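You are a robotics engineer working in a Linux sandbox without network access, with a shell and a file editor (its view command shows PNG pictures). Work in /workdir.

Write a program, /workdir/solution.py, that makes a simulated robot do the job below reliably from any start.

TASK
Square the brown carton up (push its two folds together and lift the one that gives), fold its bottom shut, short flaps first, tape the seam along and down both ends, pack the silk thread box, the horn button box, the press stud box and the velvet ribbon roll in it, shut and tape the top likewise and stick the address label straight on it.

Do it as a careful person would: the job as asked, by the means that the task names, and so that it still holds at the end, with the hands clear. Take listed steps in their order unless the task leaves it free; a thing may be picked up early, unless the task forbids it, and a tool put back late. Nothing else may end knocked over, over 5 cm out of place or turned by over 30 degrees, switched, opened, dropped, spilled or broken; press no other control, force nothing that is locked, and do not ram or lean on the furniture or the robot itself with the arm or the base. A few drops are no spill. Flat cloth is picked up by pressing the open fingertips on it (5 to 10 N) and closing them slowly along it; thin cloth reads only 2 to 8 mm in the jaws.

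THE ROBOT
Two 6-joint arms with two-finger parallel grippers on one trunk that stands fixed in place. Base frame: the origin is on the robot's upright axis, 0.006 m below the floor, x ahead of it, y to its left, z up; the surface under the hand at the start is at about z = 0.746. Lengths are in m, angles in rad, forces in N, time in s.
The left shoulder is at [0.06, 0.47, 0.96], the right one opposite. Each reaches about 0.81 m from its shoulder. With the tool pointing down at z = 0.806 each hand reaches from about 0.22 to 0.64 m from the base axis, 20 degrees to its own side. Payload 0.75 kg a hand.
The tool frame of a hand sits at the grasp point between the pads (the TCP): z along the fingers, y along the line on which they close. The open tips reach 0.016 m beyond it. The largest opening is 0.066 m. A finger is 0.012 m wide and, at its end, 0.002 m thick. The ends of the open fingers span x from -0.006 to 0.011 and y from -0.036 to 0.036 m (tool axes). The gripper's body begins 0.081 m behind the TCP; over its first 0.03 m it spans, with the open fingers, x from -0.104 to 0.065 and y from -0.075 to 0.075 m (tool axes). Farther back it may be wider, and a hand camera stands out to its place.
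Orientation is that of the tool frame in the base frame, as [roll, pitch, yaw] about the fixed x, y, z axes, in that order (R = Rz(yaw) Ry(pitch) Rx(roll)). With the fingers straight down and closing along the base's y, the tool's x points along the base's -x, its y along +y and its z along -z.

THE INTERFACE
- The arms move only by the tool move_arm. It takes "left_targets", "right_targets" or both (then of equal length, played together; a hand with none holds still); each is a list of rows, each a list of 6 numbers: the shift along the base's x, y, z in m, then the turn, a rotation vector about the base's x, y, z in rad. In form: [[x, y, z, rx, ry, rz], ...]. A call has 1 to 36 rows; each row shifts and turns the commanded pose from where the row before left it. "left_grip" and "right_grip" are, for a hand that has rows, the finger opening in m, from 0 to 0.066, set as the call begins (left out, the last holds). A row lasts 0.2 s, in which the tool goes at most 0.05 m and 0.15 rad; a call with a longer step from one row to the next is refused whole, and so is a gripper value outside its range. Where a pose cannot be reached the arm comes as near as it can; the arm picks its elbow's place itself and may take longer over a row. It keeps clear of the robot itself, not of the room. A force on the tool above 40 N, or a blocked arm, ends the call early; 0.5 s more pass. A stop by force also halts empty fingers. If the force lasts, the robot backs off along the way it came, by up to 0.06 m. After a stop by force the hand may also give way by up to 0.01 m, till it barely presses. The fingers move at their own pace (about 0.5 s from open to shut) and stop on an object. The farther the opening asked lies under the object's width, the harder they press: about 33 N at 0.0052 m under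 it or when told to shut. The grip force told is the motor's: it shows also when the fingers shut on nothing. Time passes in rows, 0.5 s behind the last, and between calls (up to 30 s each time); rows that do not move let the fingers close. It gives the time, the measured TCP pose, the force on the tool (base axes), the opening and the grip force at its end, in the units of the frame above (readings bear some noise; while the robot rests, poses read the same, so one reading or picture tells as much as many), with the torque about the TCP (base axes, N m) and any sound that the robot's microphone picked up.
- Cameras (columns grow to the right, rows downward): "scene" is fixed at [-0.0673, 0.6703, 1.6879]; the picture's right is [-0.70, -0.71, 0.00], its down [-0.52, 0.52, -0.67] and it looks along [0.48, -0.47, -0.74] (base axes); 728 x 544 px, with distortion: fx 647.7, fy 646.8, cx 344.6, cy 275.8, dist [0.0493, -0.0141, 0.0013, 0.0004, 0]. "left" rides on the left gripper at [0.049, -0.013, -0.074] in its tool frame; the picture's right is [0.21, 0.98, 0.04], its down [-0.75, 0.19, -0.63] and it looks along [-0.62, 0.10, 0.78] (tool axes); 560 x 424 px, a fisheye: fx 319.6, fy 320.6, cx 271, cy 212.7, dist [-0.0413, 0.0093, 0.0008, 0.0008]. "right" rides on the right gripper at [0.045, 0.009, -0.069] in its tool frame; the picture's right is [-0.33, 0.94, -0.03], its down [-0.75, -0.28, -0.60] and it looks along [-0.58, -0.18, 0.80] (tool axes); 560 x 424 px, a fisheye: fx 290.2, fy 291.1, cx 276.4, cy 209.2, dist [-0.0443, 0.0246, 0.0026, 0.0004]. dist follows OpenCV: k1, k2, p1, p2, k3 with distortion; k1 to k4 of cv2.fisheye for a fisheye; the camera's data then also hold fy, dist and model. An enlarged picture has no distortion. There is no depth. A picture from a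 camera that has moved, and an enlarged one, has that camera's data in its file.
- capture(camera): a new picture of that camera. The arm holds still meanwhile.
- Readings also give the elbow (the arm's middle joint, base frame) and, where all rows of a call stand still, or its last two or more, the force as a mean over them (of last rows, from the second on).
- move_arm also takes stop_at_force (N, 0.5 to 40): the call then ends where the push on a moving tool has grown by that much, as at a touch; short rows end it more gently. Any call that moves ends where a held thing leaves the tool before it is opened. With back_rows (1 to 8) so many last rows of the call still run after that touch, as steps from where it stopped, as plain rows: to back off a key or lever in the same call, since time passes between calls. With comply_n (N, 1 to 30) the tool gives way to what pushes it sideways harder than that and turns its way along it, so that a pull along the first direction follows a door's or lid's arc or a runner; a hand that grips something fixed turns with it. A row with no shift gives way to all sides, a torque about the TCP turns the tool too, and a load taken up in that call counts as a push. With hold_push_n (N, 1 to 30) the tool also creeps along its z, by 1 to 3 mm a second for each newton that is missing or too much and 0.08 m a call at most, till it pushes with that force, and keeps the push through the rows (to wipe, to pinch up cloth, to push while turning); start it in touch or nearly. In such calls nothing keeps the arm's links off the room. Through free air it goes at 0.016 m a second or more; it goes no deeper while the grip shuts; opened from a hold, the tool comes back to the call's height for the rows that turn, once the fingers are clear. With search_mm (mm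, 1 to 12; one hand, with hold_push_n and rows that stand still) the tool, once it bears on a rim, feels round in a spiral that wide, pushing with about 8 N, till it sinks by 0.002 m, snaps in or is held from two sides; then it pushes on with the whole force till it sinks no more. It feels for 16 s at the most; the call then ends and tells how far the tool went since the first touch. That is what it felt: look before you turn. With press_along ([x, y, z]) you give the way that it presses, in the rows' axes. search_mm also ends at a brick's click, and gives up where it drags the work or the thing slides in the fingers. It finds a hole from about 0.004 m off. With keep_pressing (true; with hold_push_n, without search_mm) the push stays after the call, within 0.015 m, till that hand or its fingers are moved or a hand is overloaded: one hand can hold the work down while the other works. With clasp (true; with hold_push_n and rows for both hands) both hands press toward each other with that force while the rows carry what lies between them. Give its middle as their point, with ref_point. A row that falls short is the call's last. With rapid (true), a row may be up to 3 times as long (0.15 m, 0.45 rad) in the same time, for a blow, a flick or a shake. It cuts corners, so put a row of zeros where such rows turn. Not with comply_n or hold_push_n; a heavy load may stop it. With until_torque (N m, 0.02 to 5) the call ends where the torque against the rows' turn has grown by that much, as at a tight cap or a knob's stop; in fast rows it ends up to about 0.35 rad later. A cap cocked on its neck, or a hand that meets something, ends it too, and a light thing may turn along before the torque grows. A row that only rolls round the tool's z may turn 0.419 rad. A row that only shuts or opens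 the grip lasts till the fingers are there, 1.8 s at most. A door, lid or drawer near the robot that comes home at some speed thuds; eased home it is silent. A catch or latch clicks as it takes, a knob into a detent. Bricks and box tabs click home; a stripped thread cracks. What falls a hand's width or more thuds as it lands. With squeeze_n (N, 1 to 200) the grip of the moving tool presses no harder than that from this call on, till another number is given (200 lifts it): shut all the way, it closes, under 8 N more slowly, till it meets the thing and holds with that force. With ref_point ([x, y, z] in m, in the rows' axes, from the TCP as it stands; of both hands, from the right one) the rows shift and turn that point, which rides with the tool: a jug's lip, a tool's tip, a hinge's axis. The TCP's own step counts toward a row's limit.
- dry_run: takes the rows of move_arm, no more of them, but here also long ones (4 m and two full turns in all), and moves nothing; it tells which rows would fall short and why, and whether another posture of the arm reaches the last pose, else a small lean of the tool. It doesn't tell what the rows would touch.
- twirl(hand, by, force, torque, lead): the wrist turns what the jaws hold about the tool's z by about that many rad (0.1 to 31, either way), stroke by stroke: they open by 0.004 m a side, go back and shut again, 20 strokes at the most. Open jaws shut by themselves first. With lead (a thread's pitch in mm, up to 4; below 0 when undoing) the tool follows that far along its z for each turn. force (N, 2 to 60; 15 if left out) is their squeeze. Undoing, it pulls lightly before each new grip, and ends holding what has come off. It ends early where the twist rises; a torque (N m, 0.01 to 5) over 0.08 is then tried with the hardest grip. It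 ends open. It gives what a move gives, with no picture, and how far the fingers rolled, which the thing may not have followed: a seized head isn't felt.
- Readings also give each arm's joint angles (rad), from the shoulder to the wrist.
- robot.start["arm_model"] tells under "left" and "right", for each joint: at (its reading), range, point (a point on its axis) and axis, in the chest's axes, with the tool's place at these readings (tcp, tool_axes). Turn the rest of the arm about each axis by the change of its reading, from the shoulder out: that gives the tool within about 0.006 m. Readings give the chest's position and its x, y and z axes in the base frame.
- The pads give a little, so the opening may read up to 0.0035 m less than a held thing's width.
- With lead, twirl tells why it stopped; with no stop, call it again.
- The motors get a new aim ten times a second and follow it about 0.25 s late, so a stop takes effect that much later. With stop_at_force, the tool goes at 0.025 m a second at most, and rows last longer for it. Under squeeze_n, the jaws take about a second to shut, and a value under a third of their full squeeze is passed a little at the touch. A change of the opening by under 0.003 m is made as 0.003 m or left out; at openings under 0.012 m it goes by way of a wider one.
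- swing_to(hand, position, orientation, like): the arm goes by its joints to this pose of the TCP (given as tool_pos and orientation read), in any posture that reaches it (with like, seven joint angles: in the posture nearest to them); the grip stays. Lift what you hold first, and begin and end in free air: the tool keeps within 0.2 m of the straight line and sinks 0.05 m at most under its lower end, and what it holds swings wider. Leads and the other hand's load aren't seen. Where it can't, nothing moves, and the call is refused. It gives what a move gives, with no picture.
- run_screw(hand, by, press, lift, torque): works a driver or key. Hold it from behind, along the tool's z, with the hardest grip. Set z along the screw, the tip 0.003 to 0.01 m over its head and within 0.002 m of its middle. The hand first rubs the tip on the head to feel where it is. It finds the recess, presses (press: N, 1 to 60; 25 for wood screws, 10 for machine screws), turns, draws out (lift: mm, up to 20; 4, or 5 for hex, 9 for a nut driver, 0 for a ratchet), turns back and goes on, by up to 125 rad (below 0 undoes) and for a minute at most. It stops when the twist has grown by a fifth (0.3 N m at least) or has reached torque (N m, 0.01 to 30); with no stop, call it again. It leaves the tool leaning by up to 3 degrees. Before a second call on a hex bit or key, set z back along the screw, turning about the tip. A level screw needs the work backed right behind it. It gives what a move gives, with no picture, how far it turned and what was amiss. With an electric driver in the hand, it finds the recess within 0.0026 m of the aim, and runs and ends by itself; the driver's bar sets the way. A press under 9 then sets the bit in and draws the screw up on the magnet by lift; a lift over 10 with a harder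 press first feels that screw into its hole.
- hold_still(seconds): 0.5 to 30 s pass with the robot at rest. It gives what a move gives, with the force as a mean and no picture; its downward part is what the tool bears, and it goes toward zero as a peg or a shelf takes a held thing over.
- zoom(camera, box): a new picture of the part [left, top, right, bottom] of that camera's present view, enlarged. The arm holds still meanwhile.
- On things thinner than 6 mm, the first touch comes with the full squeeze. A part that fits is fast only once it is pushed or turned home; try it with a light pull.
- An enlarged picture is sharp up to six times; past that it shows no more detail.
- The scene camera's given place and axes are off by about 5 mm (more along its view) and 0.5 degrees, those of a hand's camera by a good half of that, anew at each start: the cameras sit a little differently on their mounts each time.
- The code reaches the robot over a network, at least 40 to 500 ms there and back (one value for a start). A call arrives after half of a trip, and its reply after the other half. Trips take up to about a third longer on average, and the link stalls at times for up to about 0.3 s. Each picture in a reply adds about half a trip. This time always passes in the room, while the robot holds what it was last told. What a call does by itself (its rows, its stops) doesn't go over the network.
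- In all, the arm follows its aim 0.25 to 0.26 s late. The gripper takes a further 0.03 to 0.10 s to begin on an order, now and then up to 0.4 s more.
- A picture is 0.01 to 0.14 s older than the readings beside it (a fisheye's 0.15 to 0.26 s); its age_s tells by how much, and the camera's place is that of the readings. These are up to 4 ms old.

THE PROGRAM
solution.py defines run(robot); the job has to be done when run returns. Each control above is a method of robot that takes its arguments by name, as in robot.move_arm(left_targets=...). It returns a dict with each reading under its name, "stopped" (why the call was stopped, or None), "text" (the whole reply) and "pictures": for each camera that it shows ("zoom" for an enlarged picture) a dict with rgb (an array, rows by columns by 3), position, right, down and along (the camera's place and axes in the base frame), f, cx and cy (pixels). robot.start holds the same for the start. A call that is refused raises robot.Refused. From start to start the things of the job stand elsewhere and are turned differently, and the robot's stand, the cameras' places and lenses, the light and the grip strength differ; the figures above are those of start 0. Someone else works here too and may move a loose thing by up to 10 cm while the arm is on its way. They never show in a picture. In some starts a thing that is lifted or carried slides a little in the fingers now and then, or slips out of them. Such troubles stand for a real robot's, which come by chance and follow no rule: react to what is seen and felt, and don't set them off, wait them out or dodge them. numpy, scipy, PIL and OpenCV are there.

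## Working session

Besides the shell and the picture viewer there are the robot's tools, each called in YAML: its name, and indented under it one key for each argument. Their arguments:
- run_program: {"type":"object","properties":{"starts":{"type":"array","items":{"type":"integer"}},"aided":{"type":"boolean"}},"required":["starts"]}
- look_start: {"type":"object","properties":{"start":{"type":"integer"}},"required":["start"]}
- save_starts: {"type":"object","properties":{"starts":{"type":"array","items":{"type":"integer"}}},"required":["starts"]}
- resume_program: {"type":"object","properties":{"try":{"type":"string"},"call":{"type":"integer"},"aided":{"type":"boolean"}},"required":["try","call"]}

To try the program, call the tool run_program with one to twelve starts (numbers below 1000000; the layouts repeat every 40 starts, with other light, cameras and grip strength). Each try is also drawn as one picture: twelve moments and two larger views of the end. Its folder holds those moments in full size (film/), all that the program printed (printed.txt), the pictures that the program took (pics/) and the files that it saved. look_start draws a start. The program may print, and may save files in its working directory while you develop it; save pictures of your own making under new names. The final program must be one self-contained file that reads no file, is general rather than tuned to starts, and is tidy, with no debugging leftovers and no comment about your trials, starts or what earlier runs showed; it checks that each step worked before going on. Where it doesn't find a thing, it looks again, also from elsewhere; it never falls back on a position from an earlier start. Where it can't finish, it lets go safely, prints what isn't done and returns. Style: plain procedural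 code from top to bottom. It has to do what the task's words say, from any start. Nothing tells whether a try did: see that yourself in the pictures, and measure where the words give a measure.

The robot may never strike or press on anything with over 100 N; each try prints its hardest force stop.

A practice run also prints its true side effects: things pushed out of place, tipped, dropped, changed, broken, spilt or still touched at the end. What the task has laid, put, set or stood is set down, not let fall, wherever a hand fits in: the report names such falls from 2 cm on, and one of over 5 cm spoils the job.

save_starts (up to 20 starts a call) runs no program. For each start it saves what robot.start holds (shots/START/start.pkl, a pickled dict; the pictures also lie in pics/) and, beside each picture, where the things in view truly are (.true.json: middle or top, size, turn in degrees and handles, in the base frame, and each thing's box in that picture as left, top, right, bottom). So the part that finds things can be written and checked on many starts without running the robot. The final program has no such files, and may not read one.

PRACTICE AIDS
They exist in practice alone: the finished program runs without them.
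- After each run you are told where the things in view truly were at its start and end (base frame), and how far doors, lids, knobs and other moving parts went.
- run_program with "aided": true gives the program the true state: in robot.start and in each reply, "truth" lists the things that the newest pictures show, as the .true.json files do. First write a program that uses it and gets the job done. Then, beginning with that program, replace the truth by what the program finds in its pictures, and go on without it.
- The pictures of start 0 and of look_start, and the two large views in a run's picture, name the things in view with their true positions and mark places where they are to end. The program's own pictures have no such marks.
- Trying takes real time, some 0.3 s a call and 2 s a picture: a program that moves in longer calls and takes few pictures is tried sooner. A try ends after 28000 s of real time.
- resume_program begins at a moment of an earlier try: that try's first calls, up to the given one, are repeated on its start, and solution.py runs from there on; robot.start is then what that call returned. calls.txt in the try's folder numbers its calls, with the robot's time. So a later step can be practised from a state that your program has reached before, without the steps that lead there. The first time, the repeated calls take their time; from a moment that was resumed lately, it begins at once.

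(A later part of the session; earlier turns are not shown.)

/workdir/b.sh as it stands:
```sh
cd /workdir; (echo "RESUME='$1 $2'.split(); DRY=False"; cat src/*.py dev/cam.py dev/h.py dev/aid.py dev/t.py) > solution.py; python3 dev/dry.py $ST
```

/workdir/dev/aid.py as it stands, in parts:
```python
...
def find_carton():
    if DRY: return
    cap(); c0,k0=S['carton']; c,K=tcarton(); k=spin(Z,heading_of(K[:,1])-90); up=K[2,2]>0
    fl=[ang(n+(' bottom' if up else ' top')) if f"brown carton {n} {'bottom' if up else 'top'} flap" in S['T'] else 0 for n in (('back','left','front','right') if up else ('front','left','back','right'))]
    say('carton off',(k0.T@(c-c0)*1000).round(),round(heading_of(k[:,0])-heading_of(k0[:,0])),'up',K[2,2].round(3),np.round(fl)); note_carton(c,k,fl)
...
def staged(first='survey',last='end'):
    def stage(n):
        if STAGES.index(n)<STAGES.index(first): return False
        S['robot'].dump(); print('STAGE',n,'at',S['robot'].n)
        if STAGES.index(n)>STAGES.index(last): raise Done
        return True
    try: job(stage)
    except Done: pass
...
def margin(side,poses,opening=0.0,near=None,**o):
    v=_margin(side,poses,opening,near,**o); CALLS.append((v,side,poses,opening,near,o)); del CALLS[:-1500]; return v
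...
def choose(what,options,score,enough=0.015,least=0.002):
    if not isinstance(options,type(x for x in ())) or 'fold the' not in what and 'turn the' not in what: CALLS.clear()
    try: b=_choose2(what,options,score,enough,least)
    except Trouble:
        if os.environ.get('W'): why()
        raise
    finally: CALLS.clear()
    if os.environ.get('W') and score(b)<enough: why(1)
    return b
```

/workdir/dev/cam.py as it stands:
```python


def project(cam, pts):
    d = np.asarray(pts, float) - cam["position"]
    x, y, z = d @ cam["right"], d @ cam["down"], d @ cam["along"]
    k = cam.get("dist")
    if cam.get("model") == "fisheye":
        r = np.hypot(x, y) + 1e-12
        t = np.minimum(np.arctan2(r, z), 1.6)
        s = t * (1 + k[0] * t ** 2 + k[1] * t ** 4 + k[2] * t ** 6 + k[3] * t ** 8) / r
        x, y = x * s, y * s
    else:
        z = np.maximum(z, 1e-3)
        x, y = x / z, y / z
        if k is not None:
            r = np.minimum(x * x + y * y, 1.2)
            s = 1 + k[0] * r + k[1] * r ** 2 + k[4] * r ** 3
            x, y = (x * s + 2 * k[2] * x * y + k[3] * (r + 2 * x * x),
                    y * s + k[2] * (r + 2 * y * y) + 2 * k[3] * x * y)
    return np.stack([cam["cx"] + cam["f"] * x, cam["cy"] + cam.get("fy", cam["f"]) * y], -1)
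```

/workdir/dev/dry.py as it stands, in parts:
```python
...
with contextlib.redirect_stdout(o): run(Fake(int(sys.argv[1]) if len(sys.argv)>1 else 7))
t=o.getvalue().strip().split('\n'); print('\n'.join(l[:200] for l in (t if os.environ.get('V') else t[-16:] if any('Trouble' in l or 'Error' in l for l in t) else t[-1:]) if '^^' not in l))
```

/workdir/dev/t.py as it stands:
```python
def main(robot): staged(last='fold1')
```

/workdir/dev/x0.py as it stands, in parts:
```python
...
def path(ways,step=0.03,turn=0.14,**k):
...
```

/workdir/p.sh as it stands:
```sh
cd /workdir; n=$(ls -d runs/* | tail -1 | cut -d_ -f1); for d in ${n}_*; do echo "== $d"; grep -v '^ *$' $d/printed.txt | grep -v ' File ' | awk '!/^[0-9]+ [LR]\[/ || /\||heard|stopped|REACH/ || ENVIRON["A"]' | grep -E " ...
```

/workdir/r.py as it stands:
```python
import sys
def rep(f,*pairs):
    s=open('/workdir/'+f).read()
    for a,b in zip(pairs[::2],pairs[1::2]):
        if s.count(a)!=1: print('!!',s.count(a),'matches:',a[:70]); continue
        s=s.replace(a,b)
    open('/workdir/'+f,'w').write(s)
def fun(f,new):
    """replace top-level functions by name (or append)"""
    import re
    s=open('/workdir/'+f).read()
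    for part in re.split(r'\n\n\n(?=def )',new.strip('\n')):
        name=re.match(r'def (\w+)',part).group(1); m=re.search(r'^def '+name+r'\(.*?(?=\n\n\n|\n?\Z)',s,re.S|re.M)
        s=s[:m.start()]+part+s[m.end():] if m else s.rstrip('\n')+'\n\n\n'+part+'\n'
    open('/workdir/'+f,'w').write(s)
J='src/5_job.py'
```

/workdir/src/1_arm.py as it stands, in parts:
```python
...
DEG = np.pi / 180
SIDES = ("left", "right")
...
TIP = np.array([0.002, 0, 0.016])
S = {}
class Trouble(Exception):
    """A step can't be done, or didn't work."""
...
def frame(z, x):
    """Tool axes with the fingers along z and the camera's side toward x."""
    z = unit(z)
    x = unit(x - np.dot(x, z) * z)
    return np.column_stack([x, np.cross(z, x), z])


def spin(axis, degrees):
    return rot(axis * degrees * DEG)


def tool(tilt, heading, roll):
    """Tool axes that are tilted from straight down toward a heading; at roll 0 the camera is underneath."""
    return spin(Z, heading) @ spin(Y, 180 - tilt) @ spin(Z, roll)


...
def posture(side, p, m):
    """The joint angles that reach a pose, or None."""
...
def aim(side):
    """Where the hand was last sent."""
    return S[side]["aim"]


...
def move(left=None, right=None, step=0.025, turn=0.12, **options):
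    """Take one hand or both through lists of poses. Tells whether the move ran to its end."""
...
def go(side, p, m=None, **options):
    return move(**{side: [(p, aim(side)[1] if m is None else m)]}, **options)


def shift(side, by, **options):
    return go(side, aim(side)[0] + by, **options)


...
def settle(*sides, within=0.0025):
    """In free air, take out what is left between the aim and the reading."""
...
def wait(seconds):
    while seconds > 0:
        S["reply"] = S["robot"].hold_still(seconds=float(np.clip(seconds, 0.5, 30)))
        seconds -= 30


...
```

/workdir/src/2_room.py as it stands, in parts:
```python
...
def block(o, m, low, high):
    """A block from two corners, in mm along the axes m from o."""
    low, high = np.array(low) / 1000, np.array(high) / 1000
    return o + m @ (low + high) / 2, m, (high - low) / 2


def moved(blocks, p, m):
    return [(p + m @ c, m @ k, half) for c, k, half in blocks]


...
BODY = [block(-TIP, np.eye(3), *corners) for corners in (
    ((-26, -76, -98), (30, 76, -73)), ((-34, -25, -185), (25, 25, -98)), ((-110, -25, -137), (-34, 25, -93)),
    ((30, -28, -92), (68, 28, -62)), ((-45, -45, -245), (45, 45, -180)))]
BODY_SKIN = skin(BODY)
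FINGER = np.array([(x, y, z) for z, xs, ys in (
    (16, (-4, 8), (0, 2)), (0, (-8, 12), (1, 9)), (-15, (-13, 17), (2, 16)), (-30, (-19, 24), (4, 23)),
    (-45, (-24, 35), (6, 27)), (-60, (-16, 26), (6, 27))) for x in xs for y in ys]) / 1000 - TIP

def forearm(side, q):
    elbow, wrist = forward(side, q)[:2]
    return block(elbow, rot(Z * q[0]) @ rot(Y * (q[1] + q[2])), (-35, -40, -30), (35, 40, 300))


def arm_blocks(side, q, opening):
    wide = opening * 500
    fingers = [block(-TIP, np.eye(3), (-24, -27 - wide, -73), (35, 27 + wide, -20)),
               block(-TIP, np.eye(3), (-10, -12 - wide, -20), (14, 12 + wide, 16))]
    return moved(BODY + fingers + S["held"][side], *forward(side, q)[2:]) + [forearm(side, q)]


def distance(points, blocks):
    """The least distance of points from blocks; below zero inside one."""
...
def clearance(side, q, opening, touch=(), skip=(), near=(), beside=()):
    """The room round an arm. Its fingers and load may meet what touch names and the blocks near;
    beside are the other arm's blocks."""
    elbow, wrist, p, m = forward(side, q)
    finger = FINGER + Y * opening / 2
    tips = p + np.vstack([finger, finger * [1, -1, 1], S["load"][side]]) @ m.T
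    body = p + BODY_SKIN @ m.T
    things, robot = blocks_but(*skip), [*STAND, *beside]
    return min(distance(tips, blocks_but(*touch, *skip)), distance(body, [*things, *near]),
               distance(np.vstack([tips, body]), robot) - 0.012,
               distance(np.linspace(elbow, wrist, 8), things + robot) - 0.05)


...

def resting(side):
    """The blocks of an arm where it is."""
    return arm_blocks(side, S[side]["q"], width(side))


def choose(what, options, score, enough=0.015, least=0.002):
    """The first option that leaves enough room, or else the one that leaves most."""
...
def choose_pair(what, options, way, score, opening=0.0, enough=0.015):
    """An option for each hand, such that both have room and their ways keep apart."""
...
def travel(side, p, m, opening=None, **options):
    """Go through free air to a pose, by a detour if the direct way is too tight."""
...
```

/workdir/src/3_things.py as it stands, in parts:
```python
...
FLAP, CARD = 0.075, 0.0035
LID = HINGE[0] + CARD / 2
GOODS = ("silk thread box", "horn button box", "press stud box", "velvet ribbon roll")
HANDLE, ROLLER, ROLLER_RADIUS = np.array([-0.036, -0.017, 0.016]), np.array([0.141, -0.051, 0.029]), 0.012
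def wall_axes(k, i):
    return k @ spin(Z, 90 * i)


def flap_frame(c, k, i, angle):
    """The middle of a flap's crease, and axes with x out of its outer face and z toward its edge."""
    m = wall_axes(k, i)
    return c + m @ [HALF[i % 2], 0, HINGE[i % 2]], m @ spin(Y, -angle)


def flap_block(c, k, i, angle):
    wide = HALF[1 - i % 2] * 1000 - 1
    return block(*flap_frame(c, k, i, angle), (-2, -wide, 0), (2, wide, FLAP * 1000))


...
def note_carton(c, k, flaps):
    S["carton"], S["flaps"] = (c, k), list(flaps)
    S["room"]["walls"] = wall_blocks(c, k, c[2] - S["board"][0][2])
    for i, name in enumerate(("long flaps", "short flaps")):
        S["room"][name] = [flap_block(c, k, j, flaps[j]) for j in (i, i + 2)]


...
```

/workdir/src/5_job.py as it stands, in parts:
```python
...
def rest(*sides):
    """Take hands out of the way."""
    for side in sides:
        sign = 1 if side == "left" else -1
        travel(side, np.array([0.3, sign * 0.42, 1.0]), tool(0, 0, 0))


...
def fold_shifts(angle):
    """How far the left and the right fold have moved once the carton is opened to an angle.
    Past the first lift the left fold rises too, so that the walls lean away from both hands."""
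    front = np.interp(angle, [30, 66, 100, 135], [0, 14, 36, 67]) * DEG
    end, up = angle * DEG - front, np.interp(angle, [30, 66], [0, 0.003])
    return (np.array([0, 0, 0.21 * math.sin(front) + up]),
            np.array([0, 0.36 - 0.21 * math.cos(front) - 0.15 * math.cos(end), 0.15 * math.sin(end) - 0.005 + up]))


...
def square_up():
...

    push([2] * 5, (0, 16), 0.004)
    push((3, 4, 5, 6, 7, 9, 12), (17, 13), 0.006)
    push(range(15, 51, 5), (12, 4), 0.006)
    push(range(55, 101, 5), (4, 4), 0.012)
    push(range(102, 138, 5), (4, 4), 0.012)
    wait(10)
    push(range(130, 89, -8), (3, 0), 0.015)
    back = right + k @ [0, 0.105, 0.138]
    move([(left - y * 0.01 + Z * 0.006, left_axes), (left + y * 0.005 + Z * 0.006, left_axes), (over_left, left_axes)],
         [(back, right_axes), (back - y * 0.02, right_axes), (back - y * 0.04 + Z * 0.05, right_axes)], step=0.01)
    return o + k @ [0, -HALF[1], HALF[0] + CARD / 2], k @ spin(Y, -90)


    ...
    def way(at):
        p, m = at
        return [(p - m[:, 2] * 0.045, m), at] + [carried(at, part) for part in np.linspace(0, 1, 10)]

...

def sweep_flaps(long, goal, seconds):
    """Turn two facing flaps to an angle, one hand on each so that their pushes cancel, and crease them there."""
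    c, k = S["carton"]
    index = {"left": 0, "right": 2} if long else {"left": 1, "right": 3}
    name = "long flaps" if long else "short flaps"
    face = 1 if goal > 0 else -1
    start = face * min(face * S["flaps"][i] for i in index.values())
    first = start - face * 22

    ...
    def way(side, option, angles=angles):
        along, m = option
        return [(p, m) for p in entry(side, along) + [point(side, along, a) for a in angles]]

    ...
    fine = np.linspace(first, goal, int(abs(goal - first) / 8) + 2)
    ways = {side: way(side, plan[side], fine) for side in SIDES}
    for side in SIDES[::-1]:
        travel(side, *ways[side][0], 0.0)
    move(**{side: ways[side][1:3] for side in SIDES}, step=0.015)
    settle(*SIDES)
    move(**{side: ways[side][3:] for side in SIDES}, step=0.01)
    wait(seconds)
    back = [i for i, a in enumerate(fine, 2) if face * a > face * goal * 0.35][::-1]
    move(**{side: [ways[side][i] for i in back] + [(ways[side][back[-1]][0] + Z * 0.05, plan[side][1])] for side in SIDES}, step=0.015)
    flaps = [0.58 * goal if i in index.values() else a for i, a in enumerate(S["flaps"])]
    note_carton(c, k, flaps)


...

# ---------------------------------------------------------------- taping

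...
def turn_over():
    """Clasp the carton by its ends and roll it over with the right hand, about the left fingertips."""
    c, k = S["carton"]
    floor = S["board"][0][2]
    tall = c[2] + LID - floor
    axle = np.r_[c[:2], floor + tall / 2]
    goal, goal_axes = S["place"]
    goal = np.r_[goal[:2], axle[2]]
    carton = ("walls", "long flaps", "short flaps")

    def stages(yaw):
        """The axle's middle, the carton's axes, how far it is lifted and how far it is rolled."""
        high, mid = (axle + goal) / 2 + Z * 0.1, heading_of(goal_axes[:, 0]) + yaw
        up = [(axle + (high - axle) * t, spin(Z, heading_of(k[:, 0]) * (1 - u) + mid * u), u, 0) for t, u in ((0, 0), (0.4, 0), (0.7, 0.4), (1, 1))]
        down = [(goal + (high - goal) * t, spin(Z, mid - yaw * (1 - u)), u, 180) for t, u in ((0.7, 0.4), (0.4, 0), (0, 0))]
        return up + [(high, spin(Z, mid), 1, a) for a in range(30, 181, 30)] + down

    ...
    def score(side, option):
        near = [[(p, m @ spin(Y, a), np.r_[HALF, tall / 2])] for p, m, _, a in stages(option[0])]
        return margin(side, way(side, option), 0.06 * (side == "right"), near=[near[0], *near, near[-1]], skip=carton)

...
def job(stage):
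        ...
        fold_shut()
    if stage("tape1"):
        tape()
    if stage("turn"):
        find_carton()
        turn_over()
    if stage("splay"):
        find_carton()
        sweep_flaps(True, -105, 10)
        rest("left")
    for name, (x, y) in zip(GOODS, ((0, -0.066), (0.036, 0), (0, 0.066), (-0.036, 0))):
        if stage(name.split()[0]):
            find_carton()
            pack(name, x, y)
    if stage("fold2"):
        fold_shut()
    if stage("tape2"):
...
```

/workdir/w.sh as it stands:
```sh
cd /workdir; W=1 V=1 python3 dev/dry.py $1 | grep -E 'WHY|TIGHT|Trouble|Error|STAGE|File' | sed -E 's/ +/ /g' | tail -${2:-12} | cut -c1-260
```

```bash
cd /workdir && sh p.sh
```

```text
== runs/063_start9
STAGE survey at 0
1 L[415 263 982] e[0 0 0] F[0 0 2] g65.9 | W2.0 c[449,-78,745] y-93 t0 
STAGE room at 2
STAGE square at 2
8 L[424 27 747] e[19 19 3] F[-6 28 13] R[401 -336 744] e[9 -16 -1] F[2 -20 2] | W2.0 c[455,-81,745] y-94 t0 
9 L[424 27 747] e[17 14 3] F[8 6 1] R[397 -334 768] e[4 -14 -3] F[-2 -14 -5] | W10.4 c[453,-81,745] y-95 t0 
10 L[414 35 766] e[2 9 -8] F[8 -4 -7] R[399 -296 843] e[1 -5 0] F[-1 -4 -6] | W43.3 c[445,-74,756] y-94 t4 
11 L[416 31 869] e[5 4 -1] F[-1 2 -6] R[401 -210 878] e[0 -2 -1] F[-6 -5 0] | W100.8 c[446,-59,807] y-96 t36 
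12 L[416 33 943] e[5 6 3] F[0 5 -4] R[407 -111 881] e[1 -7 -3] F[-7 -10 -2] | W135.0 c[445,-11,844] y-102 t69 
14 L[417 35 850] e[2 2 0] F[2 -1 3] R[401 -233 873] e[0 0 -1] F[7 4 -2] | W69.6 c[447,-60,797] y-94 t30 
15 L[415 71 830] e[-2 2 -3] F[4 -5 -4] R[399 -285 933] e[0 -1 0] F[0 0 -5] | W61.1 c[446,-70,745] y-92 t0 
STAGE stand at 16
 lying off [-4. -27. -9.] 
20 R[341 -102 886] e[1 1 0] F[-1 -6 4] g3.2 | W54.3 c[445,-53,747] y-92 t2 BB=-11 
21 R[455 -113 1005] e[1 -2 1] F[-12 -10 -7] g2.5 | W78.6 c[326,-197,906] y-50 t89 
22 R[454 -109 1002] e[0 1 -2] F[2 2 3] g2.5 | W78.6 c[324,-194,902] y-50 t89 
23 R[455 -110 1010] e[1 1 6] F[9 10 3] g2.5 | W78.6 c[327,-195,908] y-50 t89 
24 R[455 -111 980] e[2 0 7] F[12 11 7] g2.5 | W78.6 c[326,-195,880] y-51 t89 
25 R[455 -111 978] e[2 0 5] F[12 10 4] g30.2 | W78.5 c[321,-187,869] y-51 t90 
STAGE fold1 at 26
 carton off [-3. 8. 0.] 1 up 1.0 [-1. 0. 1. -0.] 
 TIGHT fold the short flaps: 14 (3s)
32 L[359 -109 934] e[4 -1 14] F[2 -5 10] R[421 -190 925] e[-2 4 5] F[1 0 9] | W87.0 c[329,-195,869] y-53 t90 BB=-3 LB=77 RB=78 
Traceback (most recent call last):
<run_path>.Trouble: the left hand can't reach [0.342 -0.092 1.002]
END 33 105
```

```bash
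cd /workdir && cat > /tmp/e.py <<'E'
import sys; sys.path.insert(0,'/workdir')
from r import *
rep(J,'''    end, up = angle * DEG - front, np.interp(angle, [30, 66], [0, 0.003])
    return (np.array([0, 0, 0.21 * math.sin(front) + up]),
            np.array([0, 0.36 - 0.21 * math.cos(front) - 0.15 * math.cos(end), 0.15 * math.sin(end) - 0.005 + up]))
''','''    end, under = angle * DEG - front, np.interp(angle, [25, 55, 90], [0.005, 0.009, 0.018])
    return (np.array([0, 0, 0.21 * math.sin(front)]),
            np.array([0, 0.36 - 0.21 * math.cos(front) - 0.15 * math.cos(end), 0.15 * math.sin(end) - under]))
''','''How far the left and the right fold have moved once''','''How far the left and the right fingertips have moved with their folds once''',
'''    back = [i for i, a in enumerate(fine, 2) if face * a > face * goal * 0.35][::-1]
    move(**{side: [ways[side][i] for i in back] + [(ways[side][back[-1]][0] + Z * 0.05, plan[side][1])] for side in SIDES}, step=0.015)
''','''    move(**{side: way(side, plan[side])[:2:-1] + ways[side][:1] for side in SIDES}, step=0.02)
''','back = right + k @ [0, 0.105, 0.138]','back = right + k @ [0, 0.115, 0.124]')
E
python3 /tmp/e.py; ST=9 sh b.sh
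```

```text
END 55 152
```

run_program:
  starts: [9]
  aided: true

```text
start 9: the program ran to its end; ended at 193 s after 62 calls; force stops 0; side effects: swap carton front bottom is still touched; swap carton back bottom is still touched; picture: runs/064_start9/film.png
truly, at the start (base frame, m): brown carton middle [0.449, -0.078, 0.745], turned -93.0 degrees; silk thread box middle [0.343, 0.147, 0.76], turned -145.0 degrees; brown carton inside top [0.405, -0.076, 0.821], turned -93.0 degrees; horn button box middle [0.376, 0.245, 0.759], turned 87.0 degrees; press stud box middle [0.566, 0.259, 0.757], turned 161.0 degrees; velvet ribbon roll middle [0.427, 0.128, 0.757], turned 50.0 degrees; address label middle [0.535, 0.143, 0.818], turned -93.0 degrees; label feeder middle [0.561, 0.142, 0.78], turned -93.0 degrees; brown carton front bottom flap middle [0.361, -0.074, 0.745], turned to 0.0 degrees (shut 90.0, open 0.0); brown carton left bottom flap middle [0.366, -0.044, 0.751], turned to 0.0 degrees (shut 90.0, open 0.0); brown carton back bottom flap middle [0.353, -0.223, 0.754], turned to 0.0 degrees (shut 90.0, open 0.0); brown carton left wall middle [0.451, -0.048, 0.751], turned to 2.0 degrees (shut 90.0, open 0.0); brown carton right bottom flap middle [0.356, -0.254, 0.747], turned to -0.0 degrees (shut 90.0, open 0.0); black project board middle [0.441, -0.153, 0.737], turned -93.0 degrees; brown carton back wall middle [0.442, -0.228, 0.754], turned to 178.0 degrees (shut 90.0, open 0.0); brown carton right wall middle [0.44, -0.258, 0.747], turned to 2.0 degrees (shut 90.0, open 0.0)
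truly, at the end (base frame, m): brown carton middle [0.384, -0.167, 0.869], turned -52.0 degrees; silk thread box middle [0.343, 0.147, 0.76], turned -145.0 degrees; horn button box middle [0.376, 0.245, 0.759], turned 87.0 degrees; press stud box middle [0.567, 0.259, 0.757], turned 161.0 degrees; velvet ribbon roll middle [0.427, 0.128, 0.757], turned 50.0 degrees; address label middle [0.536, 0.143, 0.818], turned -93.0 degrees; brown carton front bottom flap middle [0.388, -0.165, 0.958], turned to 4.5 degrees (shut 90.0, open 0.0); brown carton back bottom flap middle [0.501, -0.078, 0.955], turned to 11.7 degrees (shut 90.0, open 0.0); brown carton back wall middle [0.506, -0.074, 0.867], turned to 90.3 degrees (shut 90.0, open 0.0); brown carton left bottom flap middle [0.403, -0.065, 0.925], turned to 75.4 degrees (shut 90.0, open 0.0); brown carton right bottom flap middle [0.488, -0.175, 0.923], turned to 77.7 degrees (shut 90.0, open 0.0); brown carton left wall middle [0.38, -0.036, 0.868], turned to 89.7 degrees (shut 90.0, open 0.0); brown carton right wall middle [0.511, -0.205, 0.868], turned to 89.7 degrees (shut 90.0, open 0.0); brown carton front top flap middle [0.381, -0.17, 0.781], turned to -3.9 degrees (shut 90.0, open 0.0); brown carton back top flap middle [0.498, -0.081, 0.78], turned to 14.7 degrees (shut 90.0, open 0.0); brown carton left top flap middle [0.379, -0.037, 0.783], turned to 0.8 degrees (shut 90.0, open 0.0)
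truly, parts that move: brown carton front bottom flap turns from 90 (shut) to 0 (open) degrees: 0 at the start, -2.3 to 11.3 on the way, 4.5 at the end; brown carton left bottom flap turns from 90 (shut) to 0 (open) degrees: 0 at the start, 0 to 134.4 on the way, 75.4 at the end; brown carton back bottom flap turns from 90 (shut) to 0 (open) degrees: 0 at the start, -11 to 11.7 on the way, 11.7 at the end; brown carton left wall turns from 90 (shut) to 0 (open) degrees: 2 at the start, 2 to 135 on the way, 89.7 at the end; brown carton right bottom flap turns from 90 (shut) to 0 (open) degrees: -0 at the start, -0 to 131.2 on the way, 77.7 at the end; brown carton back wall turns from 90 (shut) to 0 (open) degrees: 178 at the start, 45 to 178 on the way, 90.3 at the end; brown carton right wall turns from 90 (shut) to 0 (open) degrees: 2 at the start, 2 to 135 on the way, 89.7 at the end; brown carton left top flap turns from 90 (shut) to 0 (open) degrees: 0 at the start, 0 to 0.8 on the way, 0.8 at the end
```

```bash
cd /workdir && sh p.sh | tail -n +7
```

```text
9 L[424 27 747] e[17 14 4] F[9 6 3] R[397 -334 769] e[4 -14 -3] F[1 -16 -2] | W10.6 c[454,-81,745] y-95 t0 
10 L[414 35 765] e[1 9 -7] F[7 -5 -6] R[399 -295 837] e[1 -4 0] F[-1 -5 -6] | W44.7 c[445,-74,754] y-94 t5 
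11 L[419 33 868] e[7 6 1] F[1 4 -5] R[411 -214 874] e[10 -6 12] F[-5 -12 12] | W98.3 c[452,-56,806] y-93 t36 
12 L[416 34 935] e[5 7 -2] F[0 4 -4] R[416 -113 880] e[10 -8 12] F[-5 -16 13] | W135.0 c[454,-14,840] y-94 t66 
14 L[426 43 849] e[10 10 2] F[3 5 6] R[403 -236 859] e[2 -2 1] F[8 0 2] | W72.7 c[458,-54,797] y-96 t30 
15 L[416 70 832] e[-1 1 -1] F[6 -8 -4] R[400 -275 918] e[0 -2 -1] F[1 1 -5] | W61.1 c[456,-71,745] y-96 t0 
STAGE stand at 16
 lying off [3. -28. -9.] 
21 R[350 -95 886] e[2 0 0] F[-1 -2 3] g3.2 | W54.4 c[455,-54,746] y-96 t2 BB=-11 
22 R[455 -112 1002] e[1 -1 -2] F[-12 -9 -7] g2.5 | W78.7 c[325,-197,904] y-50 t89 
23 R[455 -112 979] e[1 -1 6] F[11 11 7] g2.5 | W78.7 c[324,-196,883] y-51 t90 
24 R[454 -113 974] e[0 -2 1] F[7 6 2] g30.2 | W78.5 c[317,-188,869] y-51 t90 
STAGE fold1 at 25
 carton off [-6. 10. 0.] 1 up 1.0 [-1. 0. 0. -0.] 
 TIGHT fold the short flaps: 14 (2s)
32 L[355 -110 933] e[4 -1 12] F[1 -3 10] R[418 -193 925] e[-1 1 5] F[1 0 8] | W87.0 c[327,-198,869] y-53 t90 LB=78 RB=78 
34 L[301 -47 1023] e[-1 0 2] F[1 -2 -4] R[469 -258 1020] e[0 -2 -1] F[-13 -5 -5] | W86.1 c[327,-198,869] y-52 t90 LB=42 RB=42 
 carton off [2. -5. 0.] 0 up 1.0 [-2. 42. -2. 42.] 
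38 R[457 -192 955] e[1 0 0] F[-3 -2 3] | W86.1 c[327,-198,869] y-52 t90 LB=42 RB=47 
39 R[463 -201 890] e[1 1 3] F[0 3 7] | W87.1 c[335,-205,869] y-54 t90 LB=42 RB=130 
40 R[464 -201 881] e[1 1 3] F[1 2 6] | W86.8 c[341,-212,869] y-54 t90 LB=42 RB=131 
41 R[464 -201 871] e[2 0 2] F[0 1 5] | W86.7 c[347,-219,869] y-56 t90 LB=42 RB=131 
42 R[464 -202 861] e[2 -1 2] F[1 1 7] | W86.9 c[353,-225,869] y-57 t90 LB=42 RB=128 
43 R[468 -200 860] e[6 2 11] F[0 1 13] | W86.7 c[355,-223,869] y-57 t90 BT=4 LB=42 RB=129 
45 R[458 -193 1016] e[2 0 1] F[1 0 -5] | W87.4 c[355,-231,869] y-58 t90 LB=42 RB=76 
 carton off [2. -49. 0.] -6 up 1.0 [-1. 42. -1. 76.] 
48 R[409 -118 956] e[1 0 1] F[1 1 4] | W87.4 c[355,-231,869] y-58 t90 LB=48 RB=76 
49 R[405 -111 891] e[3 -2 5] F[2 0 8] | W87.4 c[355,-231,869] y-58 t90 LB=134 RB=76 
50 R[404 -109 882] e[1 -1 3] F[2 1 6] | W87.3 c[352,-221,869] y-56 t90 LB=133 RB=76 
51 R[403 -110 874] e[1 -1 3] F[1 0 5] | W87.3 c[349,-215,869] y-56 t90 LB=134 RB=76 
52 R[402 -110 864] e[0 -2 2] F[1 0 5] | W87.3 c[337,-192,869] y-54 t90 LB=117 RB=76 
53 R[406 -108 863] e[3 1 11] F[2 1 11] | W87.2 c[335,-187,870] y-54 t90 LB=114 RB=76 
55 R[409 -120 1017] e[1 -2 2] F[0 0 -4] | W87.4 c[334,-186,869] y-54 t90 LB=75 RB=76 
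 carton off [6. 54. 0.] 3 up 1.0 [-1. 75. -1. 76.] 
 TIGHT fold the long flaps: 10 (1s)
61 L[496 -83 970] e[78 47 50] F[20 18 21] R[369 -157 929] e[-10 1 9] F[-20 -19 21] | W89.9 c[380,-170,868] y-53 t91 BB=12 BT=19 FB=11 FT=-11 LB=76 RB=76 
Traceback (most recent call last):
AssertionError
END 62 193
```

```bash
cd /workdir && cat > /tmp/e.py <<'E'
import sys,re; sys.path.insert(0,'/workdir')
from r import *
s=open(J).read(); a=s.index('def sweep_flaps'); b=s.index('# ---------------------------------------------------------------- taping')
s=s[:a]+'''def flap_way(i, option, angles):
    """The poses in which a fingertip comes down beside a flap and turns it through these angles."""
    c, k = S["carton"]
    offset, m = option
    face = np.sign(angles[-1] - angles[0])
    points = []
    for angle in angles:
        hinge, axes = flap_frame(c, k, i, angle)
        reach = np.interp(abs(angle), [20, 80], [0.06, (0.052, 0.04, 0.052, 0.06)[i]])
        points.append(hinge + axes @ [face * 0.005, 0, reach] + offset)
    outside = points[0] + wall_axes(k, i)[:, 0] * (0.035 if angles[0] < -45 else 0)
    return [(p, m) for p in (np.r_[outside[:2], c[2] + LID + FLAP + 0.025], outside, *points)]


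def flap_margin(side, i, poses, angles, opening=0.0, **options):
    """The room of a hand on its way with a flap."""
    rest_angle = S["flaps"][i]
    pushed = np.clip([angles[0], angles[0], *angles, angles[-1]], *sorted((rest_angle, angles[-1])))
    return margin(side, poses, opening, near=[[flap_block(*S["carton"], i, a)] for a in pushed], skip=(FLAPS[i],), **options)


def plan_long_flaps(goal, turns, alongs, extra=lambda side, option: 1.0):
    """A way for each hand to turn its long flap to an angle, the left hand taking the far flap."""
    c, k = S["carton"]
    index = {"left": 0, "right": 2}
    angles = {side: np.linspace(S["flaps"][i] - np.sign(goal) * 22, goal, 7) for side, i in index.items()}

    def way(side, option):
        return flap_way(index[side], option, angles[side])

    def score(side, option):
        room = flap_margin(side, index[side], way(side, option), angles[side], touch=CARTON if goal > 0 else ())
        return min(room, extra(side, option)) if room > 0 else room

    for along in alongs:
        options = {side: [(k[:, 1] * along, k @ tool(tilt, turn, roll)) for tilt, turn, roll in
                          product((35, 25, 45, 55, 65, 15, 75), turns[side], (0, 180, 90, -90))] for side in SIDES}
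        try:
            return choose_pair("turn the long flaps", options, way, score)
        except Trouble:
            continue
    raise Trouble("there is no room to turn the long flaps")


def arc(first, last):
    return np.linspace(first, last, 13)


def splay_flaps():
    """Crease the long flaps outward, so that a hand fits into the carton."""
    plan = plan_long_flaps(-105, {"left": (-90, -70, -50, -105), "right": (90, 110, 70, 135)}, (0.06, 0.03, 0.075))
    ways = {side: flap_way(i, plan[side], arc(S["flaps"][i] + 22, -105)) for side, i in zip(SIDES, (0, 2))}
    for side in SIDES[::-1]:
        travel(side, *ways[side][0], 0.0)
    move(**{side: ways[side][1:] for side in SIDES}, step=0.012)
    wait(10)
    move(**{side: ways[side][:6:-2] + ways[side][:1] for side in SIDES}, step=0.02)
    note_flaps({0: -60, 2: -60})


def fold_short_flaps():
    """Fold both short flaps in, and leave the right hand's open fingers holding them down."""
    c, k = S["carton"]
    index, goal = {"left": 1, "right": 3}, {"left": 108, "right": 92}
    angles = {side: np.linspace(S["flaps"][index[side]] - 22, goal[side], 7) for side in SIDES}

    def way(side, option, angles=angles):
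        if side == "left":
            return flap_way(1, option, angles[side])
        across, m = option
        span = m[:, 1] * np.sign(m[:, 1] @ k[:, 1]) * 0.035
        return flap_way(3, (k[:, 0] * across + span, m), angles[side]) + [(c + k @ [across, -0.006, LID - 0.026], m)]

    def score(side, option):
        poses = way(side, option)
        room = flap_margin(side, index[side], poses, angles[side], 0.066 * (side == "right"), touch=("walls", FLAPS[1]))
        if side == "right" and room > 0:
            swept = [flap_block(c, k, 0, a) for a in range(0, 46, 9)]
            room = min(room, margin(side, poses[-1:], 0.066, skip=S["room"], beside=swept) + 0.016)
        return room

    options = {"left": [(np.zeros(3), k @ tool(tilt, -90 + turn, roll)) for tilt, turn, roll in
                        product((50, 60, 40, 70), (0, -20, 20, -40, 40), (0, 180, 90, -90))],
               "right": [(across, k @ spin(Y, pitch) @ spin(X, bank) @ frame(-Z, sign * X)) for bank, pitch, across, sign in
                         product((8, 14, 0), (-12, -6, 0, 8), (-0.02, -0.03, -0.01, 0.005), (1, -1))]}
    plan = choose_pair("fold the short flaps", options, way, score, 0.066, 0.01)
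    ways = {side: way(side, plan[side], {side: arc(*angles[side][[0, -1]])}) for side in SIDES}
    travel("right", *ways["right"][0], 0.066)
    travel("left", *ways["left"][0], 0.0)
    move(ways["left"][1:], ways["right"][1:-1], step=0.012)
    settle("right")
    go("right", *ways["right"][-1], step=0.008)
    move(left=[ways["left"][8], ways["left"][0]], step=0.02)
    note_flaps({1: 95, 3: 95})


def fold_shut():
    """Fold the short flaps in, then the long ones over them, and crease those."""
    find_carton()
    fold_short_flaps()
    first = arc(S["flaps"][0] - 22, 48)

    def clear_of_right(side, option):
        return margin(side, flap_way(0, option, first[::4]), skip=S["room"], beside=resting("right")) if side == "left" else 1.0

    plan = plan_long_flaps(95, {"left": (-115, -135, -90, -70), "right": (45, 20, 70, 0, 90)}, (0, 0.03, 0.06), clear_of_right)
    left = flap_way(0, plan["left"], first)
    right = flap_way(2, plan["right"], arc(S["flaps"][2] - 22, 48))
    travel("left", *left[0])
    move(left=left[1:], step=0.012)
    note_flaps({0: 45})
    wait(8)
    shift("right", -aim("right")[1][:, 2] * 0.05 + Z * 0.07, step=0.012)
    travel("right", *right[0], 0.0)
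    move(right=right[1:], step=0.012)
    ways = {side: flap_way(i, plan[side], arc(48, 95))[2:] for side, i in zip(SIDES, (0, 2))}
    move(**ways, step=0.008)
    wait(10)
    move(ways["left"][6::-6] + left[:1], ways["right"][6::-6] + right[:1], step=0.02)
    note_flaps({0: 50, 1: 87, 2: 50, 3: 87})
    rest("right", "left")
    find_carton()


'''+s[b:]
s=s.replace('sweep_flaps(True, -105, 10)','splay_flaps()').replace('("walls", "long flaps", "short flaps")','CARTON').replace('("long flaps", "short flaps")','FLAPS').replace('    carton = CARTON\n','').replace('skip=carton','skip=CARTON')
open(J,'w').write(s)
rep('src/3_things.py','''    for i, name in enumerate(("long flaps", "short flaps")):
        S["room"][name] = [flap_block(c, k, j, flaps[j]) for j in (i, i + 2)]
''','''    for i, name in enumerate(FLAPS):
        S["room"][name] = [flap_block(c, k, i, flaps[i])]


def note_flaps(angles):
    note_carton(*S["carton"], [angles.get(i, a) for i, a in enumerate(S["flaps"])])
''','GOODS = (','FLAPS = ("far flap", "left flap", "near flap", "right flap")\nCARTON = ("walls", *FLAPS)\nGOODS = (')
rep('dev/aid.py',"'fold the' not in what","'flaps' not in what")
E
python3 /tmp/e.py; sh b.sh 064_start9 25; sh w.sh 9
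```

```text
STAGE survey at 25
26 L[ 300 420 1001] e[0 0 0] 0d F[ 7 -1 1] g0.0   
27 R[ 455 -112 1017] e[0 0 0] 0d F[-11 -10 -5] g30.2   
STAGE room at 27
Traceback (most recent call last):
  File "/workdir/solution.py", line 1234, in run
  File "/workdir/solution.py", line 1368, in main
  File "/workdir/solution.py", line 1332, in staged
  File "/workdir/solution.py", line 1129, in job
  File "/workdir/solution.py", line 641, in make_room
Trouble: the carton's left fold is out of reach

END 27 83
STAGE survey at 25
STAGE room at 27
 File "/workdir/solution.py", line 1234, in run
 File "/workdir/solution.py", line 1368, in main
 File "/workdir/solution.py", line 1332, in staged
 File "/workdir/solution.py", line 1129, in job
 File "/workdir/solution.py", line 641, in make_room
Trouble: the carton's left fold is out of reach
```

```bash
cd /workdir && cat > s.sh <<'E'
# sh s.sh RUN FIRST LAST  (resume at a stage)   |  ST=n sh s.sh - survey LAST
cd /workdir; echo "def main(robot):
    for n in ('long flaps','short flaps'): S.get('room',{}).pop(n,0)
    staged('$2','${3:-end}')" > dev/t.py
if [ "$1" = - ]; then sh b.sh; else r=$(basename $(ls -d runs/$1* | head -1)); n=$(grep "STAGE $2 at" runs/$r/printed.txt | awk '{print $4}'); echo "resume $r $n"; sh b.sh $r $n; fi
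E
sed -i "s/t\[-16:\] if any/[l for l in t[-12:] if 'File' not in l or ' in ' in l and not any(w in l for w in (' run',' main',' staged',' job',' choose'))] if any/" dev/dry.py
sed -i "s/| sed -E 's\/ +/| grep -vE ' in (run|main|staged|job|choose)' | sed -E 's\/ +/" w.sh
sh s.sh 064 fold1 fold1; sh w.sh 9
```

```text
resume 064_start9 25
END 42 140
STAGE fold1 at 25
 TIGHT turn the long flaps: 11 (0s)
STAGE tape1 at 42
```

resume_program:
  try: "064_start9"
  call: 25
  aided: true

```text
start 9: the program ran to its end; ended at 163 s after 21 calls; force stops 0; side effects: none; picture: runs/065_start9/film.png
truly, at the start (base frame, m): brown carton middle [0.449, -0.078, 0.745], turned -93.0 degrees; silk thread box middle [0.343, 0.147, 0.76], turned -145.0 degrees; brown carton inside top [0.405, -0.076, 0.821], turned -93.0 degrees; horn button box middle [0.376, 0.245, 0.759], turned 87.0 degrees; press stud box middle [0.566, 0.259, 0.757], turned 161.0 degrees; velvet ribbon roll middle [0.427, 0.128, 0.757], turned 50.0 degrees; address label middle [0.535, 0.143, 0.818], turned -93.0 degrees; label feeder middle [0.561, 0.142, 0.78], turned -93.0 degrees; brown carton front bottom flap middle [0.361, -0.074, 0.745], turned to 0.0 degrees (shut 90.0, open 0.0); brown carton left bottom flap middle [0.366, -0.044, 0.751], turned to 0.0 degrees (shut 90.0, open 0.0); brown carton back bottom flap middle [0.353, -0.223, 0.754], turned to 0.0 degrees (shut 90.0, open 0.0); brown carton left wall middle [0.451, -0.048, 0.751], turned to 2.0 degrees (shut 90.0, open 0.0); brown carton right bottom flap middle [0.356, -0.254, 0.747], turned to -0.0 degrees (shut 90.0, open 0.0); black project board middle [0.441, -0.153, 0.737], turned -93.0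 degrees; brown carton back wall middle [0.442, -0.228, 0.754], turned to 178.0 degrees (shut 90.0, open 0.0); brown carton right wall middle [0.44, -0.258, 0.747], turned to 2.0 degrees (shut 90.0, open 0.0)
truly, at the end (base frame, m): brown carton middle [0.286, -0.215, 0.869], turned -20.0 degrees; silk thread box middle [0.343, 0.147, 0.76], turned -145.0 degrees; brown carton inside top [0.312, -0.143, 0.914], turned -20.0 degrees; horn button box middle [0.376, 0.245, 0.759], turned 87.0 degrees; press stud box middle [0.566, 0.259, 0.757], turned 161.0 degrees; velvet ribbon roll middle [0.427, 0.128, 0.757], turned 50.0 degrees; address label middle [0.535, 0.143, 0.818], turned -93.0 degrees; brown carton front bottom flap middle [0.286, -0.215, 0.958], turned to 1.3 degrees (shut 90.0, open 0.0); brown carton right bottom flap middle [0.444, -0.203, 0.954], turned to 1.4 degrees (shut 90.0, open 0.0); red tape gun middle [0.434, -0.474, 0.772], turned 7.0 degrees; brown carton right wall middle [0.444, -0.203, 0.869], turned to 59.4 degrees (shut 90.0, open 0.0); brown carton left bottom flap middle [0.244, -0.128, 0.954], turned to -1.4 degrees (shut 90.0, open 0.0); brown carton front top flap middle [0.286, -0.216, 0.781], turned to -0.1 degrees (shut 90.0, open 0.0); brown carton back bottom flap middle [0.403, -0.117, 0.958], turned to 0.4 degrees (shut 90.0, open 0.0); brown carton left wall middle [0.245, -0.129, 0.869], turned to 59.4 degrees (shut 90.0, open 0.0); brown carton right top flap middle [0.444, -0.203, 0.785], turned to -0.0 degrees (shut 90.0, open 0.0)
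truly, parts that move: brown carton front bottom flap turns from 90 (shut) to 0 (open) degrees: 0 at the start, -1.2 to 10.4 on the way, 1.3 at the end; brown carton left bottom flap turns from 90 (shut) to 0 (open) degrees: 0 at the start, -2.3 to 1.6 on the way, -1.4 at the end; brown carton back bottom flap turns from 90 (shut) to 0 (open) degrees: 0 at the start, -11 to 0.4 on the way, 0.4 at the end; brown carton left wall turns from 90 (shut) to 0 (open) degrees: 2 at the start, 2 to 135 on the way, 59.4 at the end; brown carton right bottom flap turns from 90 (shut) to 0 (open) degrees: -0 at the start, -0 to 4 on the way, 1.4 at the end; brown carton back wall turns from 90 (shut) to 0 (open) degrees: 178 at the start, 45 to 178 on the way, 120.6 at the end; brown carton right wall turns from 90 (shut) to 0 (open) degrees: 2 at the start, 2 to 135 on the way, 59.4 at the end; brown carton left top flap turns from 90 (shut) to 0 (open) degrees: 0 at the start, 0 to 0.1 on the way, 0.1 at the end
```

```bash
cd /workdir && sh p.sh
```

```text
== runs/065_start9
STAGE fold1 at 25
 carton off [-6. 10. 0.] 1 up 1.0 [-1. 0. 0. -0.] 
 TIGHT fold the short flaps: 7 (2s)
29 L[345 -102 923] e[2 -3 15] F[-2 2 9] R[379 -175 920] e[2 -2 1] F[1 -2 5] g65.9 | W26.2 c[295,-150,869] y-26 t90 RB=4 
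30 R[376 -173 915] e[-1 0 -3] F[2 1 4] g65.9 | W30.5 c[292,-163,869] y-19 t90 
31 R[375 -173 917] e[-1 0 -1] F[0 -1 -4] g65.9 | W30.5 c[292,-164,869] y-18 t90 
32 R[376 -169 906] e[3 0 11] F[1 -1 20] g65.9 | W29.7 c[293,-162,869] y-17 t90 
 TIGHT turn the long flaps: 3 (2s)
33 L[301 -48 1021] e[-1 -1 -1] F[4 -8 -1] | W29.6 c[293,-161,869] y-17 t90 
35 L[445 -62 1024] e[-3 2 2] F[2 -1 2] | W29.8 c[293,-161,869] y-17 t90 
36 L[395 -105 960] e[-1 -1 -1] F[2 -1 3] | W29.9 c[293,-160,869] y-17 t90 
38 R[372 -170 1016] e[-1 -1 1] F[0 1 -3] g65.9 | W57.7 c[275,-208,872] y-17 t90 
39 R[288 -193 1020] e[2 -1 -1] F[6 5 2] | W61.2 c[287,-214,869] y-18 t90 
40 R[338 -153 961] e[1 -1 0] F[-4 -4 0] | W63.2 c[287,-215,869] y-19 t90 
41 L[389 -111 920] e[3 3 0] F[3 1 2] R[350 -142 929] e[2 2 9] F[0 -2 14] | W62.7 c[286,-218,869] y-21 t90 FB=10 
43 L[451 -62 1030] e[2 1 9] F[-10 7 -2] R[287 -196 1019] e[1 -4 -3] F[5 4 1] | W59.4 c[286,-215,869] y-20 t90 
 carton off [-41. 14. 0.] 31 up 1.0 [0. -1. 1. 1.] 
STAGE tape1 at 46
END 46 163
```

```bash
cd /workdir && cat > /tmp/e.py <<'E'
import sys,re; sys.path.insert(0,'/workdir')
from r import *
fun(J,'''def fold_short_flaps():
    """Fold both short flaps in, and leave the right hand's open fingers holding them down.
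    The hands push nearly in line, or they would shear the carton flat again."""
    c, k = S["carton"]
    angles = {1: arc(S["flaps"][1] - 22, 108), 3: arc(S["flaps"][3] - 22, 92)}
    swept = [flap_block(c, k, 0, a) for a in range(0, 46, 9)]

    def right_way(option):
        across, m = option
        span = m[:, 1] * np.sign(m[:, 1] @ k[:, 1]) * 0.035
        return flap_way(3, (k[:, 0] * across + span, m), angles[3]) + [(c + k @ [across, -0.006, LID - 0.026], m)]

    def right_margin(option):
        poses = right_way(option)
        return min(margin("right", poses[-1:], 0.066, skip=S["room"], beside=swept) + 0.016,
                   flap_margin("right", 3, poses, angles[3], 0.066, touch=("walls", FLAPS[1])))

    options = ((across, k @ spin(Y, pitch) @ spin(X, bank) @ frame(-Z, sign * X)) for bank, pitch, across, sign in
               product((8, 14, 0), (-12, -6, 0, 8), (-0.02, -0.03, -0.01, 0.005), (1, -1)))
    option = choose("hold the short flaps down", options, right_margin, 0.01)
    right = right_way(option)
    beside = arm_blocks("right", posture("right", *right[-1]), 0.066)
    ways = (flap_way(1, (k[:, 0] * (option[0] - 0.008), k @ tool(tilt, -90 + turn, roll)), angles[1]) for tilt, turn, roll in
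            product((50, 60, 40, 70), (0, -20, 20, -40, 40), (0, 180, 90, -90)))
    left = choose("fold the left flap", ways, lambda way: flap_margin("left", 1, way, angles[1], touch=("walls",), beside=beside), 0.008)
    travel("right", *right[0], 0.066)
    travel("left", *left[0], 0.0)
    move(left[1:7], right[1:7], step=0.012)
    move(left[7:], right[7:-1], step=0.012)
    go("right", *right[-1], step=0.008)
    move(left=[left[8], left[0]], step=0.02)
    note_flaps({1: 95, 3: 95})
''')
E
python3 /tmp/e.py; sh s.sh 064 fold1 fold1; sh w.sh 9
```

```text
resume 064_start9 25
END 43 144
STAGE fold1 at 25
 TIGHT fold the left flap: 7 (1s)
 WHY l z[ 0.57 -0.74 -0.34] (1.9,0.4,-0.5) (2.2,0.5,-0.8) (2.2,0.5,-0.8) (2.2,0.4,-0.8) (2.1,0.4,-0.7) (2.1,0.4,-0.7) (2.1,0.4,-0.7) (2.1,0.4,-0.7) (2.1,0.4,-0.7) robot:10 robot:7 robot:7 robot:10 (
 TIGHT turn the long flaps: 11 (0s)
STAGE tape1 at 43
```

resume_program:
  try: "064_start9"
  call: 25
  aided: true

```text
start 9: the program ran to its end; ended at 83 s after 1 calls; force stops 0; side effects: none; picture: runs/066_start9/film.png
truly, at the start (base frame, m): brown carton middle [0.449, -0.078, 0.745], turned -93.0 degrees; silk thread box middle [0.343, 0.147, 0.76], turned -145.0 degrees; brown carton inside top [0.405, -0.076, 0.821], turned -93.0 degrees; horn button box middle [0.376, 0.245, 0.759], turned 87.0 degrees; press stud box middle [0.566, 0.259, 0.757], turned 161.0 degrees; velvet ribbon roll middle [0.427, 0.128, 0.757], turned 50.0 degrees; address label middle [0.535, 0.143, 0.818], turned -93.0 degrees; label feeder middle [0.561, 0.142, 0.78], turned -93.0 degrees; brown carton front bottom flap middle [0.361, -0.074, 0.745], turned to 0.0 degrees (shut 90.0, open 0.0); brown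 carton left bottom flap middle [0.366, -0.044, 0.751], turned to 0.0 degrees (shut 90.0, open 0.0); brown carton back bottom flap middle [0.353, -0.223, 0.754], turned to 0.0 degrees (shut 90.0, open 0.0); brown carton left wall middle [0.451, -0.048, 0.751], turned to 2.0 degrees (shut 90.0, open 0.0); brown carton right bottom flap middle [0.356, -0.254, 0.747], turned to -0.0 degrees (shut 90.0, open 0.0); black project board middle [0.441, -0.153, 0.737], turned -93.0 degrees; brown carton back wall middle [0.442, -0.228, 0.754], turned to 178.0 degrees (shut 90.0, open 0.0); brown carton right wall middle [0.44, -0.258, 0.747], turned to 2.0 degrees (shut 90.0, open 0.0)
truly, at the end (base frame, m): brown carton middle [0.317, -0.188, 0.869], turned -51.0 degrees; silk thread box middle [0.343, 0.147, 0.76], turned -145.0 degrees; brown carton inside top [0.377, -0.139, 0.914], turned -51.0 degrees; horn button box middle [0.376, 0.245, 0.759], turned 87.0 degrees; press stud box middle [0.566, 0.259, 0.757], turned 161.0 degrees; velvet ribbon roll middle [0.427, 0.128, 0.757], turned 50.0 degrees; address label middle [0.535, 0.143, 0.818], turned -93.0 degrees; brown carton back bottom flap middle [0.454, -0.116, 0.958], turned to -1.1 degrees (shut 90.0, open 0.0); brown carton right bottom flap middle [0.452, -0.235, 0.954], turned to -0.0 degrees (shut 90.0, open 0.0); brown carton left bottom flap middle [0.319, -0.068, 0.954], turned to 0.0 degrees (shut 90.0, open 0.0); brown carton back wall middle [0.453, -0.116, 0.869], turned to 101.5 degrees (shut 90.0, open 0.0); brown carton front bottom flap middle [0.318, -0.187, 0.958], turned to 0.4 degrees (shut 90.0, open 0.0); brown carton right wall middle [0.452, -0.235, 0.869], turned to 78.5 degrees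 (shut 90.0, open 0.0); brown carton left wall middle [0.319, -0.068, 0.869], turned to 78.5 degrees (shut 90.0, open 0.0); brown carton back top flap middle [0.453, -0.116, 0.781], turned to 0.1 degrees (shut 90.0, open 0.0); brown carton right top flap middle [0.452, -0.235, 0.785], turned to -0.0 degrees (shut 90.0, open 0.0)
truly, parts that move: brown carton front bottom flap turns from 90 (shut) to 0 (open) degrees: 0 at the start, 0 to 0.4 on the way, 0.4 at the end; brown carton left bottom flap turns from 90 (shut) to 0 (open) degrees: 0 at the start, 0 to 0 on the way, 0 at the end; brown carton back bottom flap turns from 90 (shut) to 0 (open) degrees: 0 at the start, -1.1 to 0 on the way, -1.1 at the end; brown carton left wall turns from 90 (shut) to 0 (open) degrees: 2 at the start, 2 to 78.5 on the way, 78.5 at the end; brown carton right bottom flap turns from 90 (shut) to 0 (open) degrees: -0 at the start, -0 to -0 on the way, -0 at the end; brown carton back wall turns from 90 (shut) to 0 (open) degrees: 178 at the start, 101.5 to 178 on the way, 101.5 at the end; brown carton right wall turns from 90 (shut) to 0 (open) degrees: 2 at the start, 2 to 78.5 on the way, 78.5 at the end; brown carton back top flap turns from 90 (shut) to 0 (open) degrees: 0.1 at the start, 0.1 to 0.1 on the way, 0.1 at the end
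```

```bash
cd /workdir && sh p.sh
```

```text
== runs/066_start9
STAGE fold1 at 25
 carton off [-6. 10. 0.] 1 up 1.0 [-1. 0. 0. -0.] 
 TIGHT hold the short flaps down: 7 (1s)
Traceback (most recent call last):
<run_path>.Trouble: there is no room to fold the left flap
END 26 83
```

```bash
cd /workdir && cat > /tmp/e.py <<'E'
import sys,re; sys.path.insert(0,'/workdir')
from r import *
rep(J,'''    left = choose("fold the left flap", ways, lambda way: flap_margin("left", 1, way, angles[1], touch=("walls",), beside=beside), 0.008)
''','''    left = choose("fold the left flap", ways, lambda way: min(
        flap_margin("left", 1, way, angles[1], touch=("walls",)), gap("left", way[7::2], beside)), 0.012)
''','''margin("right", poses[-1:], 0.066, skip=S["room"], beside=swept) + 0.016''','''gap("right", poses[-1:], swept, 0.066) + 0.004''',
'''margin(side, flap_way(0, option, first[::4]), skip=S["room"], beside=resting("right"))''','''gap(side, flap_way(0, option, first[::4]), resting("right"))''')
rep('src/2_room.py','''def resting(side):''','''def gap(side, poses, blocks, opening=0.0):
    """How near a hand comes to blocks along poses."""
    if any(posture(side, *at) is None for at in poses):
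        return -1.0
    return min(distance(p + np.vstack([fingers(opening), BODY_SKIN]) @ m.T, blocks) for p, m in poses)


def resting(side):''','''    finger = FINGER + Y * opening / 2
    tips = p + np.vstack([finger, finger * [1, -1, 1], S["load"][side]]) @ m.T
''','''    tips = p + np.vstack([fingers(opening), S["load"][side]]) @ m.T
''','''def forearm(side, q):''','''def fingers(opening):
    finger = FINGER + Y * opening / 2
    return np.vstack([finger, finger * [1, -1, 1]])


def forearm(side, q):''','''    fingers = [block(-TIP, np.eye(3), (-24, -27 - wide, -73), (35, 27 + wide, -20)),
               block(-TIP, np.eye(3), (-10, -12 - wide, -20), (14, 12 + wide, 16))]
    return moved(BODY + fingers''','''    jaws = [block(-TIP, np.eye(3), (low, -thick - wide, back), (high, thick + wide, front))
            for low, high, thick, back, front in ((-24, 35, 27, -73, -28), (-16, 20, 19, -28, -5), (-7, 11, 8, -5, 16))]
    return moved(BODY + jaws''')
E
python3 /tmp/e.py; sh s.sh 064 fold1 fold1; sh w.sh 9
```

```text
resume 064_start9 25
END 42 138
STAGE fold1 at 25
 TIGHT turn the long flaps: 11 (1s)
STAGE tape1 at 42
```

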